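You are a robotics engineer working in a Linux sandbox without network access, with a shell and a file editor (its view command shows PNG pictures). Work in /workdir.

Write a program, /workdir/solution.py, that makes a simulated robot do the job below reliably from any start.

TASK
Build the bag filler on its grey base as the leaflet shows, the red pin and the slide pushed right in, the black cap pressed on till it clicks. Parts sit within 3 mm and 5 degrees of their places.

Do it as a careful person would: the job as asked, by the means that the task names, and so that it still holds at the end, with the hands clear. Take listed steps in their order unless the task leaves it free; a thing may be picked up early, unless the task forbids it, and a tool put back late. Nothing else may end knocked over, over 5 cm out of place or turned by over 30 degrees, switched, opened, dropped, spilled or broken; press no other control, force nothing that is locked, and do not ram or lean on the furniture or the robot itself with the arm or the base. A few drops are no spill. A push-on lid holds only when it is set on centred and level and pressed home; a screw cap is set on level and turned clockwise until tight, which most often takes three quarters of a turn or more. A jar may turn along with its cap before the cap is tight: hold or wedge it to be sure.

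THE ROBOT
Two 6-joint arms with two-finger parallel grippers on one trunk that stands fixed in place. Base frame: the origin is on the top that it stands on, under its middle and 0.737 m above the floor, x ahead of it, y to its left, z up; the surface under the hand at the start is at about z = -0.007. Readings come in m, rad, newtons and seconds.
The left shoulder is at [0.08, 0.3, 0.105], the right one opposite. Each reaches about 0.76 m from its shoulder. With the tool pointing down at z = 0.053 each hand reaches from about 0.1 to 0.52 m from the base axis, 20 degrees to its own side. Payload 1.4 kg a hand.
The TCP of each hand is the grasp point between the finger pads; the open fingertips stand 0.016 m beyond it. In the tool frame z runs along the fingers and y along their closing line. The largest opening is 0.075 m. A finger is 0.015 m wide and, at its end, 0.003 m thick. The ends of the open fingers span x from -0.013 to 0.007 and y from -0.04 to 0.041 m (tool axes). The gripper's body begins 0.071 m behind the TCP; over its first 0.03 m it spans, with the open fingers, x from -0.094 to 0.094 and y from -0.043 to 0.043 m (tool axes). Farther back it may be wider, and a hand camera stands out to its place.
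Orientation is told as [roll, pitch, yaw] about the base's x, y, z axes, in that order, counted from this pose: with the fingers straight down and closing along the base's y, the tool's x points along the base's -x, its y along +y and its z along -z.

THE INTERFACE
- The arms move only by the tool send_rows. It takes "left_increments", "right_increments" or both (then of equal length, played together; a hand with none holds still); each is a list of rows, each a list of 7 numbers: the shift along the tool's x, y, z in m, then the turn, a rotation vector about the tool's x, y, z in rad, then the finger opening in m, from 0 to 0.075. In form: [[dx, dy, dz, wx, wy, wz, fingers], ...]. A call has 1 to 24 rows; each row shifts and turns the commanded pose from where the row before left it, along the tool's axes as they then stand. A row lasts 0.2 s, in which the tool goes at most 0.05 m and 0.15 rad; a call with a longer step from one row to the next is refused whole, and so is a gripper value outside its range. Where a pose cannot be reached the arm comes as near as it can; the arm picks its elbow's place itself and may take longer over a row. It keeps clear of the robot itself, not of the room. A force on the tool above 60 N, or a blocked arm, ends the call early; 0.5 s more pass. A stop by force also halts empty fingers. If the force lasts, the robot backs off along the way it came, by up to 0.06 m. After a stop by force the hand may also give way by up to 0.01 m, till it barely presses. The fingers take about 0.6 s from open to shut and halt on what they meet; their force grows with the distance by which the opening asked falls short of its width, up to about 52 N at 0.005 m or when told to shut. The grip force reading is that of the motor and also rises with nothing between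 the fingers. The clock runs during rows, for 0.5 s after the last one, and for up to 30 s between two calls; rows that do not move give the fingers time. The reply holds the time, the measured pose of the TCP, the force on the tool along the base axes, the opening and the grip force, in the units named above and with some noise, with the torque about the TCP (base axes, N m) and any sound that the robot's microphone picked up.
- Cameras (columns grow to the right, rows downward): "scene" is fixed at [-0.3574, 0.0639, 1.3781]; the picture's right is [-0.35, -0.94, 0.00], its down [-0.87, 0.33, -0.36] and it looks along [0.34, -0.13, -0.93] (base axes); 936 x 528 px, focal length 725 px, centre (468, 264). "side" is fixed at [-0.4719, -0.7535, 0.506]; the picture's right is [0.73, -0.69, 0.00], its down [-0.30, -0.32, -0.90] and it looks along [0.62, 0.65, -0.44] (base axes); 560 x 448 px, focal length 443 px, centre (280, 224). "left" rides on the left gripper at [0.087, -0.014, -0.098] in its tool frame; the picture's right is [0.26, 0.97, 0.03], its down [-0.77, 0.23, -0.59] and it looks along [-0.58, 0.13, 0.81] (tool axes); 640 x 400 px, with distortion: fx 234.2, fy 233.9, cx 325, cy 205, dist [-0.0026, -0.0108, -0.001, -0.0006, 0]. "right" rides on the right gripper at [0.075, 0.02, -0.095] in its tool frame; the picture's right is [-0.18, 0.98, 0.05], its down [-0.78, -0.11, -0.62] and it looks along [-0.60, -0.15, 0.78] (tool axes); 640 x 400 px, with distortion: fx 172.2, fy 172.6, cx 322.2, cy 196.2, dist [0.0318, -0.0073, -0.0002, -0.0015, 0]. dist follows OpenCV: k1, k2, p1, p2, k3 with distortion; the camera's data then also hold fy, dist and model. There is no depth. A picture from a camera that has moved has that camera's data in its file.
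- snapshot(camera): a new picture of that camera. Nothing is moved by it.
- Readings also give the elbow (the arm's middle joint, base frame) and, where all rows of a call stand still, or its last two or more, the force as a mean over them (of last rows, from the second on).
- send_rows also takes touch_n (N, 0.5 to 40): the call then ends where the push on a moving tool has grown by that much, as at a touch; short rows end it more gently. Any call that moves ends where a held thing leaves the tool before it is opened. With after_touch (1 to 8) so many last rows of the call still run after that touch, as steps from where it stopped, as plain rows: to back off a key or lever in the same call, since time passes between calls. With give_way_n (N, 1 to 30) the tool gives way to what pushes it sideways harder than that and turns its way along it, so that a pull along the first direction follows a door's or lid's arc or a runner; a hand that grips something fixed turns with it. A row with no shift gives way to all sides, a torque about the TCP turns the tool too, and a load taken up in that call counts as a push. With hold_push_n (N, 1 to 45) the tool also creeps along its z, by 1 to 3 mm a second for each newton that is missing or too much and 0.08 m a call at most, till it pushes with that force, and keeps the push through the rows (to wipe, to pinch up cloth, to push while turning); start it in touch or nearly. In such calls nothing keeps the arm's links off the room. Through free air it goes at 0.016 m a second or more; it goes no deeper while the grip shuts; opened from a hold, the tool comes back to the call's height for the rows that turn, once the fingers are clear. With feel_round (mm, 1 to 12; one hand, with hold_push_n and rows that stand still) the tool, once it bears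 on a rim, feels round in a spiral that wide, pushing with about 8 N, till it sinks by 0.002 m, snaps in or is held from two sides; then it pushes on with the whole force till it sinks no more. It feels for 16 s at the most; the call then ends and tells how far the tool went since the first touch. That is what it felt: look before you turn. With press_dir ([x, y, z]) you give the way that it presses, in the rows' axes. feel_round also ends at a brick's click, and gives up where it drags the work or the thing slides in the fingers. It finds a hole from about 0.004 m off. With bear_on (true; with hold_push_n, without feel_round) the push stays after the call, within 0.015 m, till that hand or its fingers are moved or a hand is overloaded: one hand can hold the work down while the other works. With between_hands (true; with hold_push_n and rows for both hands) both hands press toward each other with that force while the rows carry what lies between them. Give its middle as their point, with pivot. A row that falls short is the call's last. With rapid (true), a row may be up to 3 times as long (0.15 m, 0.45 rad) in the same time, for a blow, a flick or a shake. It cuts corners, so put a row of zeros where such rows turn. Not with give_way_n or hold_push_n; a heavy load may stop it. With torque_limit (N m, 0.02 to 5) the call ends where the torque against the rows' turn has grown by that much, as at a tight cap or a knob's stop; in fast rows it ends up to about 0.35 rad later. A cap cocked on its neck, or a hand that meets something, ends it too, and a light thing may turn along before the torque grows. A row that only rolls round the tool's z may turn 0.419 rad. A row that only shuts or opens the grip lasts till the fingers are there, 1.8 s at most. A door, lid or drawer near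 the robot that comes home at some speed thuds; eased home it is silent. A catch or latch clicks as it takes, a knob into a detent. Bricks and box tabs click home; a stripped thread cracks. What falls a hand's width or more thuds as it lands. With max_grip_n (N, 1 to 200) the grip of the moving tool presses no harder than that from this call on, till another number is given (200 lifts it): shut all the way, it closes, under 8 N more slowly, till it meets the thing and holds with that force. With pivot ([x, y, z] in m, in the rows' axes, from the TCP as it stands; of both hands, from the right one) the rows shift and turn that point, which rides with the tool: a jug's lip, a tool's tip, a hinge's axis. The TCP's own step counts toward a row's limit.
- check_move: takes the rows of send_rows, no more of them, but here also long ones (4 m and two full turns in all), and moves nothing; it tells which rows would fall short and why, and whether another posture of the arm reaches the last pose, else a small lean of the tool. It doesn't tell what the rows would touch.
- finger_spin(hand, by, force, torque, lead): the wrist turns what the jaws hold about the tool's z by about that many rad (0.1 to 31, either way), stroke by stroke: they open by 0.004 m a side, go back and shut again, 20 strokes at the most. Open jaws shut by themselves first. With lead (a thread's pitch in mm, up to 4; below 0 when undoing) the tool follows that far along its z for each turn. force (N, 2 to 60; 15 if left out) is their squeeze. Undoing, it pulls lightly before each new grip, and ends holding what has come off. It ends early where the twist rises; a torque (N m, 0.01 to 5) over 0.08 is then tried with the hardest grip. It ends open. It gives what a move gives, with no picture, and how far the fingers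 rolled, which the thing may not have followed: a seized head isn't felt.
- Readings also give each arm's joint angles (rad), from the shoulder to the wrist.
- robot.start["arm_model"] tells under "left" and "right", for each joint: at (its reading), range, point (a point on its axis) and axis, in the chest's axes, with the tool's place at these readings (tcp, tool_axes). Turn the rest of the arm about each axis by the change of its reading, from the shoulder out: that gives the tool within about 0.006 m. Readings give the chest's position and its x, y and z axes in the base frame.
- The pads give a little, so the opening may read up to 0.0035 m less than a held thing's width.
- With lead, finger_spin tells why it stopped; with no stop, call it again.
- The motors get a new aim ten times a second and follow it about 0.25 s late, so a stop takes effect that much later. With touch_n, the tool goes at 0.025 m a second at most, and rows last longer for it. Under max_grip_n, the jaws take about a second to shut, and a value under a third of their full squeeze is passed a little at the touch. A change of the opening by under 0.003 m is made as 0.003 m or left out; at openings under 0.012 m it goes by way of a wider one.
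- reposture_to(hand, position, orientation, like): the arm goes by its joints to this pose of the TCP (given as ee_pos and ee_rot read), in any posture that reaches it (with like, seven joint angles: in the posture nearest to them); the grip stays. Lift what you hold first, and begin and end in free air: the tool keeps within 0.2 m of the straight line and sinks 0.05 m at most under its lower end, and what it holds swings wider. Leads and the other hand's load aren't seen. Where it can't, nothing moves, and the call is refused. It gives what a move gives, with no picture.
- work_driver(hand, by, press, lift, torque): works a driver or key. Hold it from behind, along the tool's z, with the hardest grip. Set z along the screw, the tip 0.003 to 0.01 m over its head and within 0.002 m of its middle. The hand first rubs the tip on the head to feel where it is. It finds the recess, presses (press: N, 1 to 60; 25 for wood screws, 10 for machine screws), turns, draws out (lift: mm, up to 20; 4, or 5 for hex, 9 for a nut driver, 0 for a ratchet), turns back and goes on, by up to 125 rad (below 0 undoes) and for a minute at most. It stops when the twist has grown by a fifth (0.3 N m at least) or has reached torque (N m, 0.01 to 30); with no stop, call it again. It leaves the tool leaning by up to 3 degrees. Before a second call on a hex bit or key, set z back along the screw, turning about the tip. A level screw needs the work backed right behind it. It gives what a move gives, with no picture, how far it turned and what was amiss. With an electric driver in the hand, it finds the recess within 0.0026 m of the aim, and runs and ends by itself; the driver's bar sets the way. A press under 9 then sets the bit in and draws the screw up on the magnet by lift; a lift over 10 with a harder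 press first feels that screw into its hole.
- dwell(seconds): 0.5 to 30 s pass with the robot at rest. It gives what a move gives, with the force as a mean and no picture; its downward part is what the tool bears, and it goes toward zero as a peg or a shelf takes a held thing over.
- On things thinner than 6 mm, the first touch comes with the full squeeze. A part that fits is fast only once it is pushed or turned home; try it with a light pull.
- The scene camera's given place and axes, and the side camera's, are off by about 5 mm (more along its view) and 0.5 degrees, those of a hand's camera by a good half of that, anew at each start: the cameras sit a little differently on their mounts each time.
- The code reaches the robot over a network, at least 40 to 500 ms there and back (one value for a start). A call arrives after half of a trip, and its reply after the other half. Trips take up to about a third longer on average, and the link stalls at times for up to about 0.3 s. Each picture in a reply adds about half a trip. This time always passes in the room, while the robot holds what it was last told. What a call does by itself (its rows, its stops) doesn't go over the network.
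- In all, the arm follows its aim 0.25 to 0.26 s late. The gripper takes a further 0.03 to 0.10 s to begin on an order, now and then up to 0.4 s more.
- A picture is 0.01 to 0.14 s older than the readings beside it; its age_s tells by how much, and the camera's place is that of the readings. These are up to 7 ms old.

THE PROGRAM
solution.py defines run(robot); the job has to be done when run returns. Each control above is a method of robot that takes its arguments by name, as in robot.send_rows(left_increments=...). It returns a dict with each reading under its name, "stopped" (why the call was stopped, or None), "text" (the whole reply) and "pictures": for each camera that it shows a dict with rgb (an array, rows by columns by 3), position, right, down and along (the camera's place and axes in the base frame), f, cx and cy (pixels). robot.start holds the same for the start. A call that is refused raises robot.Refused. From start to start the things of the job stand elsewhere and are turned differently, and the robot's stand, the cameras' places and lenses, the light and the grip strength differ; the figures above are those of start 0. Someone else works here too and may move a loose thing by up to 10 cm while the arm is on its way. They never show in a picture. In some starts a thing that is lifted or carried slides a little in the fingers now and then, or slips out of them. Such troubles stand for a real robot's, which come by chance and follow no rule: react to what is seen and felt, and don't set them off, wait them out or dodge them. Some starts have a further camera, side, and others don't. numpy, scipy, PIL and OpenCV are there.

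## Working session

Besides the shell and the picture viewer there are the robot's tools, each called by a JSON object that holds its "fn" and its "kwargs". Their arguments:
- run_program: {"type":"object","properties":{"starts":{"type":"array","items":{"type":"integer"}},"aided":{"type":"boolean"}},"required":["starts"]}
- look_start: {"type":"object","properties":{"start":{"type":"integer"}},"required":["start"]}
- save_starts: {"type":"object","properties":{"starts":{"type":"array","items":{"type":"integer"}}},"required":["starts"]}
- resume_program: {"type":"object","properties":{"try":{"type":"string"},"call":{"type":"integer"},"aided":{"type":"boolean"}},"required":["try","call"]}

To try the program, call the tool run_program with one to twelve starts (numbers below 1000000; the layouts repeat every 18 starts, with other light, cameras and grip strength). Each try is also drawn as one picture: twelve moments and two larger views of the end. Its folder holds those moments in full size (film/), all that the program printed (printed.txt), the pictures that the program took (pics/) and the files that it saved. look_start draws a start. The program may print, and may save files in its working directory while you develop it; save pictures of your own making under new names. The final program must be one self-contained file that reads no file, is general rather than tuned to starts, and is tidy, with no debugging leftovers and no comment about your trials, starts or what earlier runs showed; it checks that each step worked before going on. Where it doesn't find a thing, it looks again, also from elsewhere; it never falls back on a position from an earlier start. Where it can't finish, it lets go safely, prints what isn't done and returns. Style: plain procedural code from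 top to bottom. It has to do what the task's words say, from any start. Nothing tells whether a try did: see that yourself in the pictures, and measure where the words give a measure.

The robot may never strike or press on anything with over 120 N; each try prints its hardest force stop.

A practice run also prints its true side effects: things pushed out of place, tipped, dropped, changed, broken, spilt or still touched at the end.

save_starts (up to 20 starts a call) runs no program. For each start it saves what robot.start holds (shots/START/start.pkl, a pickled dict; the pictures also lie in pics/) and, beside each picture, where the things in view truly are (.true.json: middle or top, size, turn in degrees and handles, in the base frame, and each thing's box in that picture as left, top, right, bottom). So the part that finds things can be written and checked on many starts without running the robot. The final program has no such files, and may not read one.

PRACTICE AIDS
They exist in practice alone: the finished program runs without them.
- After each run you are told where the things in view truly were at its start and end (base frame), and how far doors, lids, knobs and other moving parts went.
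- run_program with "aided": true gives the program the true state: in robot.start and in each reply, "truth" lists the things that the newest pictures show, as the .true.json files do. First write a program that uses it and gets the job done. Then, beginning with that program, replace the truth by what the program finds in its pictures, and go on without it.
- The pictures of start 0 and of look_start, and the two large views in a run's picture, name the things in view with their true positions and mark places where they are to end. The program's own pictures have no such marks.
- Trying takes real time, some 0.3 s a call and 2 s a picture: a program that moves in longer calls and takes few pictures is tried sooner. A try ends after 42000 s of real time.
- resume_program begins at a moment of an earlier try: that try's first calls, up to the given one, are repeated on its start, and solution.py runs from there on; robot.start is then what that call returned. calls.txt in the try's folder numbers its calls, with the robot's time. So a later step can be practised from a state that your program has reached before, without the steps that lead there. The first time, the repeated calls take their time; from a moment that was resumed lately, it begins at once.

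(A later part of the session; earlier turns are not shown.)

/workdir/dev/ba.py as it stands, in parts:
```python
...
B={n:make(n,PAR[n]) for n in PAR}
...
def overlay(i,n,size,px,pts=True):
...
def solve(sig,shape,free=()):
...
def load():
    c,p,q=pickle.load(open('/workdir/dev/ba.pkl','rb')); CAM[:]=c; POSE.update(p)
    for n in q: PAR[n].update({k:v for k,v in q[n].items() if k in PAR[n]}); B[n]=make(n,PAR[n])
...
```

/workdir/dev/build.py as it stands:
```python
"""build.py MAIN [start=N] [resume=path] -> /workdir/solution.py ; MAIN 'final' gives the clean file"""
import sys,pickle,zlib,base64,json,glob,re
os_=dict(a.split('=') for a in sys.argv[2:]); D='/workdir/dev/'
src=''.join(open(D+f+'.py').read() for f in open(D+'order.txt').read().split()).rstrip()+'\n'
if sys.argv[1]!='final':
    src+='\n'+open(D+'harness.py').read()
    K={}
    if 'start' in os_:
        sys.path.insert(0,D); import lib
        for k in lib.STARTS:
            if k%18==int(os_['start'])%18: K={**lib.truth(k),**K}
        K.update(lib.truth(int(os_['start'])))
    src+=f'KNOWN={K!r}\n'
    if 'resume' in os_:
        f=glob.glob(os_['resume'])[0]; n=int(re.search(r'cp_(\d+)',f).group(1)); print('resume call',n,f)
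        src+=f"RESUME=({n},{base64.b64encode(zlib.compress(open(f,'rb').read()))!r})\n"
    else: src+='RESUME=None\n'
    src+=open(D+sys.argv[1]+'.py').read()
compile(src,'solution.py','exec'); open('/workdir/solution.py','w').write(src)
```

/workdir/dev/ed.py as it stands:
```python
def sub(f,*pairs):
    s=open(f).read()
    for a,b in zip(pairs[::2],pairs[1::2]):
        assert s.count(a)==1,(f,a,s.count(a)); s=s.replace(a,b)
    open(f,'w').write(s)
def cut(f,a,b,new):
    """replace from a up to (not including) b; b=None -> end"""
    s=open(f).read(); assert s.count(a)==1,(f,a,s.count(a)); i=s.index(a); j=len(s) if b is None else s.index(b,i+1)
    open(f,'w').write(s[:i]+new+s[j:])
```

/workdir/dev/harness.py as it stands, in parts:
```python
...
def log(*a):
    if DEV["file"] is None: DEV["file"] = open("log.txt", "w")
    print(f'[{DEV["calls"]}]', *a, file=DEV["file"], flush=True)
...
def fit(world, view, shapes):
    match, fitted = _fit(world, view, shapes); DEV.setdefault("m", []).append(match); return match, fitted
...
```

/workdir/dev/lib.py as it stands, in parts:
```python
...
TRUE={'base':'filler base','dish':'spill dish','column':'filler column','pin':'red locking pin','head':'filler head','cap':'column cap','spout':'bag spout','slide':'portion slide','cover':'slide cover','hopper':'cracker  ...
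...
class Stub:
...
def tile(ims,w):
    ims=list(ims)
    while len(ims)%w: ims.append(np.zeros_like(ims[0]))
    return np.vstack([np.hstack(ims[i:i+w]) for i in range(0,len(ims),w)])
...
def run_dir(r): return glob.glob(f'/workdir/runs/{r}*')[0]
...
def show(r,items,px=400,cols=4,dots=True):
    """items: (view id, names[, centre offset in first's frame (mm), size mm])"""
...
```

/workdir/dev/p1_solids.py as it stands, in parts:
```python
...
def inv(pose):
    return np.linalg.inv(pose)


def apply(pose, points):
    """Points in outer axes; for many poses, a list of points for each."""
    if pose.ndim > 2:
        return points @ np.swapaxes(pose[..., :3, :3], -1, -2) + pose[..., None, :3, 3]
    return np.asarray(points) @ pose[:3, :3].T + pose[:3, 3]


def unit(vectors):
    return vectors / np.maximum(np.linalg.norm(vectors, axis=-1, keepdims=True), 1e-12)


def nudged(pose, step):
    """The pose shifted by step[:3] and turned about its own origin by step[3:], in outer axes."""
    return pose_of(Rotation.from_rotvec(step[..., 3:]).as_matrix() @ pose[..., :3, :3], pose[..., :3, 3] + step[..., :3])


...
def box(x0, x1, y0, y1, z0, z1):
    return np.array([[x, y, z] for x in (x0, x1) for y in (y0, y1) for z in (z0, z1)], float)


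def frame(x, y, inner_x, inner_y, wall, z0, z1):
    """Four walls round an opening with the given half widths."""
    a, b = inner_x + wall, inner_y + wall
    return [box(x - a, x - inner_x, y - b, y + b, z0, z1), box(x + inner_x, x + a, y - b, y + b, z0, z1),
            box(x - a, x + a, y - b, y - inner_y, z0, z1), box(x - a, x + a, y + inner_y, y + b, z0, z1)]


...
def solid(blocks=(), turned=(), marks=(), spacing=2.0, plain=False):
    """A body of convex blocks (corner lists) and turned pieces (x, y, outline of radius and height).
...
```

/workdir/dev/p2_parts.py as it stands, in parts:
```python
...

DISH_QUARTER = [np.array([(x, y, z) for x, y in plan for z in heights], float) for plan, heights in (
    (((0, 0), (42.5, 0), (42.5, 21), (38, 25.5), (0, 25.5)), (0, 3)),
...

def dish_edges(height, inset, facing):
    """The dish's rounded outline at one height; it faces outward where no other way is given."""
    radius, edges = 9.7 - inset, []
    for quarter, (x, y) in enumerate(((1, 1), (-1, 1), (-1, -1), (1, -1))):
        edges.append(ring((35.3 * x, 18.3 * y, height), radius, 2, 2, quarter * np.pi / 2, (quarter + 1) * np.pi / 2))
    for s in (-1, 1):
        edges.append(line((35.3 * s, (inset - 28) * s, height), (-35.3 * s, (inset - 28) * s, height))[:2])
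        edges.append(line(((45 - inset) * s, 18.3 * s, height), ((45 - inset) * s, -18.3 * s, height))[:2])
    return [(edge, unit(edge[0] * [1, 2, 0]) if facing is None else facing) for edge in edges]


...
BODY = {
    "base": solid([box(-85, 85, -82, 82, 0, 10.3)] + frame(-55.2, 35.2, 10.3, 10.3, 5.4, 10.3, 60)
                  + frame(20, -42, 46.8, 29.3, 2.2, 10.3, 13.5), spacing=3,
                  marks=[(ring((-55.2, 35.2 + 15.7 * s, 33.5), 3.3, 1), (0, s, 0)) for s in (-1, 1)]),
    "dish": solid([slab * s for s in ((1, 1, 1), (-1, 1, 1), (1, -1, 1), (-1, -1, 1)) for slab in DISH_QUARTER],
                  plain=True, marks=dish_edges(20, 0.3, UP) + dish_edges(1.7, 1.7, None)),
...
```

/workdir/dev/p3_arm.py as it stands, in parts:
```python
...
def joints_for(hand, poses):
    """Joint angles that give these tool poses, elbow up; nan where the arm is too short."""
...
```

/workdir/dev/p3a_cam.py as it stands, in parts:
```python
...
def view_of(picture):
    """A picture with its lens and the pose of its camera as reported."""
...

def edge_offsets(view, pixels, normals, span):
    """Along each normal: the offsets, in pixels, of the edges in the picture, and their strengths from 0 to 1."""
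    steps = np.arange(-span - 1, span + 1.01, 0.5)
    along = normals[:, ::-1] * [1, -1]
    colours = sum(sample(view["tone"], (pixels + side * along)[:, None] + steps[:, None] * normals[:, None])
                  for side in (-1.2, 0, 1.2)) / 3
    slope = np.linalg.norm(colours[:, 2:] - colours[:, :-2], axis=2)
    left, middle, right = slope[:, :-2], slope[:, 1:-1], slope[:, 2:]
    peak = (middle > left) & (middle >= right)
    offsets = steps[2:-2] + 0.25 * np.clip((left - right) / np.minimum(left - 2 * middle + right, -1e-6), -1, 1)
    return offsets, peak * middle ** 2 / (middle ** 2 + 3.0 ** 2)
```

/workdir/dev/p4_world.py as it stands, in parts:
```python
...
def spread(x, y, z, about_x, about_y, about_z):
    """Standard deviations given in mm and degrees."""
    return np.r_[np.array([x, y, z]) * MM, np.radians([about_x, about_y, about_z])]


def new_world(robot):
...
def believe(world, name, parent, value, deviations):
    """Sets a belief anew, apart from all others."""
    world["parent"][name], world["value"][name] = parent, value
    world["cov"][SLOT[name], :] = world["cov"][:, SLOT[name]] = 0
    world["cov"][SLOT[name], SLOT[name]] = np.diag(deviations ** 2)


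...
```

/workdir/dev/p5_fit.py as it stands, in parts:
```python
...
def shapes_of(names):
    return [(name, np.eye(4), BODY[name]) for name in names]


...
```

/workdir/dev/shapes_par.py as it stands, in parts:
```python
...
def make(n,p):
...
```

View /workdir/v/a.png

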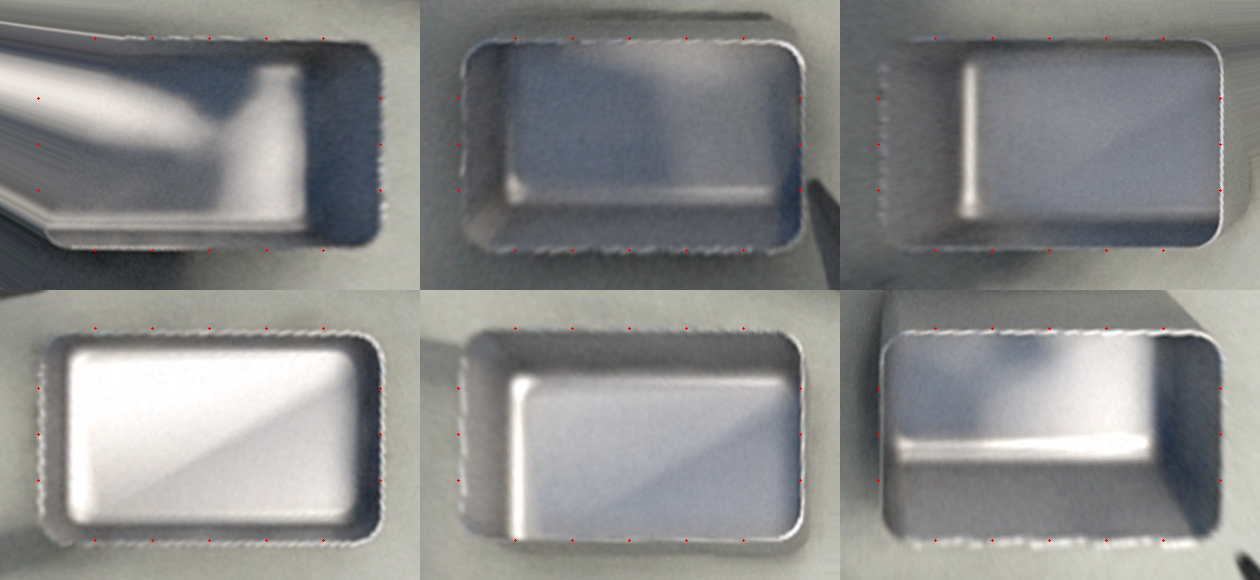

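```bash
cd /workdir/dev; python3 - <<'E'
from ed import *
cut('p2_parts.py','DISH_QUARTER = [','def dish_edges(','''DISH_QUARTER = [np.array([(0, 0, 0), (41, 0, 0), (41, 20, 0), (37, 24, 0), (0, 24, 0),
                          (0, 0, 4), (44.6, 0, 4), (44.6, 21.5, 4), (38.5, 27.6, 4), (0, 27.6, 4)])] + [
    np.array([(x - inner * (x > 0), y - inner * (y > 0), z) for x, y in ends for inner in (0, 1) for z in (4, 19.9)])
    for ends in (((0, 27.6), (38.5, 27.6)), ((38.5, 27.6), (44.6, 21.5)), ((44.6, 21.5), (44.6, 0)))]


''')
sub('p3a_cam.py','''    slope = np.linalg.norm(colours[:, 2:] - colours[:, :-2], axis=2)
''','''    rise, bend = colours[:, 3:-1] - colours[:, 1:-3], colours[:, 4:] - 2 * colours[:, 2:-2] + colours[:, :-4]
    slope = np.sqrt((rise ** 2 + RIDGE * bend ** 2).sum(2))
''','np.arange(-span - 1, span + 1.01, 0.5)','np.arange(-span - 1.5, span + 1.51, 0.5)','steps[2:-2] + 0.25','steps[3:-3] + 0.25','def edge_offsets(','RIDGE = 0.6\n\n\ndef edge_offsets(')
E
cat > t_edge.py <<'E'
import lib; from lib import *
CAM,POSE,PAR=pickle.load(open('ba.pkl','rb'))
V=[v for v in pickle.load(open('/workdir/runs/007_start1/views.pkl','rb')) if v['name']!='grip']
name={k:n for n,k in TRUE.items()}
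w0=new_world(Stub(1))
for n in POSE:
    if n in BODY: believe(w0,n,None,POSE[n],spread(0,0,0,0,0,0)+1e-6)
for k in map(float,sys.argv[1:]):
    lib.RIDGE=k; R={}; rng=np.random.default_rng(0)
    for i,v in enumerate(V):
        n=name[v['name']]; w={**w0,'value':dict(w0['value']),'read':dict(w0['read']),'cov':w0['cov'].copy()}
        w['read'][v['hand']]=CAM[i]@inv(w['mount'][v['hand']]); 
        for kk in(' error',' play'): believe(w,v['hand']+kk,None,np.zeros(6),np.ones(6)*1e-6)
        believe(w,v['hand']+' camera',v['hand'],w['mount'][v['hand']],np.ones(6)*1e-6)
        if np.isnan(joints_for(v['hand'],w['read'][v['hand']])).any(): continue
        view={**view_of(v['pic']),'camera':v['hand']+' camera'}
        for rep in range(2):
            believe(w,n,None,nudged(POSE[n],rng.normal(0,1,6)*spread(2,2,2,1,1,1)),spread(4,4,4,2,2,2))
            m,f=fit(w,view,shapes_of([n])); d=apply(f['value'][n],BODY[n]['middle'])-apply(POSE[n],BODY[n]['middle']); ray=unit(apply(POSE[n],BODY[n]['middle'])-CAM[i][:3,3])
            R.setdefault(n,[]).append([m*100,d@ray*1e3,np.linalg.norm(np.cross(d,ray))*1e3,np.degrees(np.linalg.norm(np.cross(f['value'][n][:3,2],POSE[n][:3,2])))])
    print('k',k,' | '.join(f"{n} m{np.mean(r,0)[0]:.0f} d{np.mean(r,0)[1]:.1f}±{np.std(r,0)[1]:.1f} a{np.mean(r,0)[2]:.1f} t{np.mean(r,0)[3]:.1f}" for n,r in R.items()),flush=True)
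E
time python3 t_edge.py 0 0.3 0.6 1 1.6
```

```text
k 0.0 base m68 d0.6±0.9 a0.6 t0.5 | head m78 d-0.1±0.2 a0.1 t0.2 | pin m74 d3.1±4.3 a0.9 t1.9 | cap m78 d3.9±0.1 a0.2 t2.4 | column m65 d0.8±1.7 a1.0 t0.5 | dish m84 d1.0±2.1 a1.6 t1.3 | spout m82 d0.2±0.4 a0.2 t0.7 | slide m82 d0.1±0.6 a0.2 t1.2 | cover m64 d-0.2±0.8 a0.3 t1.0 | lid m81 d0.1±0.3 a0.1 t0.3
k 0.3 base m68 d0.7±1.0 a0.5 t0.4 | head m77 d-0.1±0.3 a0.1 t0.2 | pin m74 d3.0±3.1 a0.8 t1.2 | cap m78 d3.8±0.1 a0.2 t2.0 | column m65 d0.8±1.8 a1.0 t0.5 | dish m84 d1.3±2.0 a1.6 t1.2 | spout m81 d0.3±0.4 a0.2 t0.7 | slide m82 d0.1±0.6 a0.2 t1.2 | cover m64 d-0.1±0.8 a0.3 t1.0 | lid m81 d0.1±0.3 a0.1 t0.4
k 0.6 base m63 d0.1±0.5 a0.5 t0.3 | head m76 d-0.0±0.3 a0.1 t0.2 | pin m71 d2.4±3.8 a0.8 t1.5 | cap m77 d3.8±0.1 a0.2 t2.2 | column m64 d1.2±2.0 a1.0 t0.5 | dish m82 d1.6±1.7 a1.6 t1.4 | spout m80 d0.3±0.4 a0.2 t0.7 | slide m81 d0.1±0.5 a0.1 t1.2 | cover m62 d-0.3±0.9 a0.3 t0.8 | lid m80 d0.1±0.3 a0.2 t0.4
k 1.0 base m63 d0.3±0.4 a0.4 t0.3 | head m75 d0.1±0.3 a0.1 t0.3 | pin m71 d2.7±3.4 a0.8 t1.6 | cap m74 d4.1±0.2 a0.2 t3.4 | column m64 d1.3±2.1 a1.0 t0.5 | dish m82 d1.3±1.5 a1.6 t1.2 | spout m77 d0.5±0.4 a0.2 t0.8 | slide m81 d0.1±0.5 a0.2 t1.3 | cover m61 d-0.2±0.7 a0.4 t1.2 | lid m80 d0.1±0.2 a0.2 t0.6
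k 1.6 base m68 d0.9±0.6 a0.4 t0.4 | head m73 d0.3±0.5 a0.1 t0.3 | pin m73 d3.6±3.7 a0.9 t1.6 | cap m73 d2.9±0.7 a0.1 t3.0 | column m65 d1.4±2.1 a1.0 t0.5 | dish m84 d0.8±0.7 a0.6 t0.8 | spout m77 d1.2±0.6 a0.3 t0.8 | slide m79 d-0.0±0.6 a0.2 t1.1 | cover m65 d-0.4±0.7 a0.4 t1.2 | lid m79 d-0.4±0.3 a0.3 t0.7
real	2m1.270s
user	3m44.130s
sys	0m4.945s
```

```bash
cd /workdir/dev; python3 - <<'E'
from ed import *
sub('p3a_cam.py','''    rise, bend = colours[:, 3:-1] - colours[:, 1:-3], colours[:, 4:] - 2 * colours[:, 2:-2] + colours[:, :-4]
    slope = np.sqrt((rise ** 2 + RIDGE * bend ** 2).sum(2))
''','''    slope = np.linalg.norm(colours[:, 2:] - colours[:, :-2], axis=2)
''','np.arange(-span - 1.5, span + 1.51, 0.5)','np.arange(-span - 1, span + 1.01, 0.5)','steps[3:-3] + 0.25','steps[2:-2] + 0.25','RIDGE = 0.6\n\n\ndef edge_offsets(','def edge_offsets(')
E
python3 build.py m4 start=3 resume='../runs/009*/cp_*.pkl'
```

```text
resume call 16 ../runs/009_start3/cp_0016_calibrated.pkl
```

{"fn": "resume_program", "kwargs": {"try": "009_start3", "call": 16, "aided": true}}

```text
start 3: the program ran to its end; ended at 917 s after 516 calls; force stops 0; side effects: none; picture: runs/014_start3/film.png
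truly, at the start (base frame, m): filler base middle [0.336, 0.051, 0.026], turned -99.0 degrees; spill dish middle [0.475, 0.08, 0.006], turned 85.0 degrees; filler column middle [0.385, 0.192, 0.08], turned -10.0 degrees; red locking pin middle [0.343, 0.396, 0.02], turned -99.0 degrees; filler head middle [0.404, 0.304, 0.036], turned -107.0 degrees; bag spout middle [0.215, -0.066, 0.023], turned -173.0 degrees; portion slide middle [0.31, -0.226, 0.017], turned 154.0 degrees; slide cover middle [0.109, 0.057, 0.007], turned -90.0 degrees; cracker hopper middle [0.543, -0.255, 0.038], turned 113.0 degrees; hopper lid middle [0.452, -0.117, 0.01], turned -101.0 degrees; column cap middle [0.261, 0.393, 0.003], turned -97.0 degrees; filler parts board middle [0.43, 0.312, 0.011], turned -99.0 degrees; insulating bar middle [0.288, -0.4, 0.002], turned 5.0 degrees; black arm grip middle [0.443, -0.461, 0.004], turned -127.0 degrees; jaw cover middle [0.192, -0.468, 0.001], turned -21.0 degrees; brass terminal nut middle [0.243, -0.569, 0.002], turned -61.0 degrees
truly, at the end (base frame, m): filler base middle [0.35, 0.055, 0.026], turned -106.0 degrees; spill dish middle [0.305, 0.047, 0.018], turned -105.0 degrees; filler column middle [0.398, 0.098, 0.092], turned -106.0 degrees; red locking pin middle [0.393, 0.1, 0.029], turned -110.0 degrees; filler head middle [0.353, 0.027, 0.069], turned -103.0 degrees; bag spout middle [0.3, 0.031, 0.037], turned -21.0 degrees; portion slide middle [0.24, 0.135, 0.024], turned -63.0 degrees; slide cover middle [0.042, 0.166, 0.007], turned 171.0 degrees; cracker hopper middle [0.224, -0.133, 0.038], turned 68.0 degrees; hopper lid middle [0.22, 0.009, 0.021], turned 7.0 degrees; column cap middle [0.131, 0.19, 0.01],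 turned -25.0 degrees; insulating bar middle [0.288, -0.4, 0.002], turned 5.0 degrees; jaw cover middle [0.192, -0.468, 0.001], turned -21.0 degrees; filler parts board middle [0.43, 0.311, 0.011], turned -99.0 degrees; brass terminal nut middle [0.169, -0.547, 0.002], turned -81.0 degrees; brass terminal nut middle [0.243, -0.569, 0.002], turned -61.0 degrees
```

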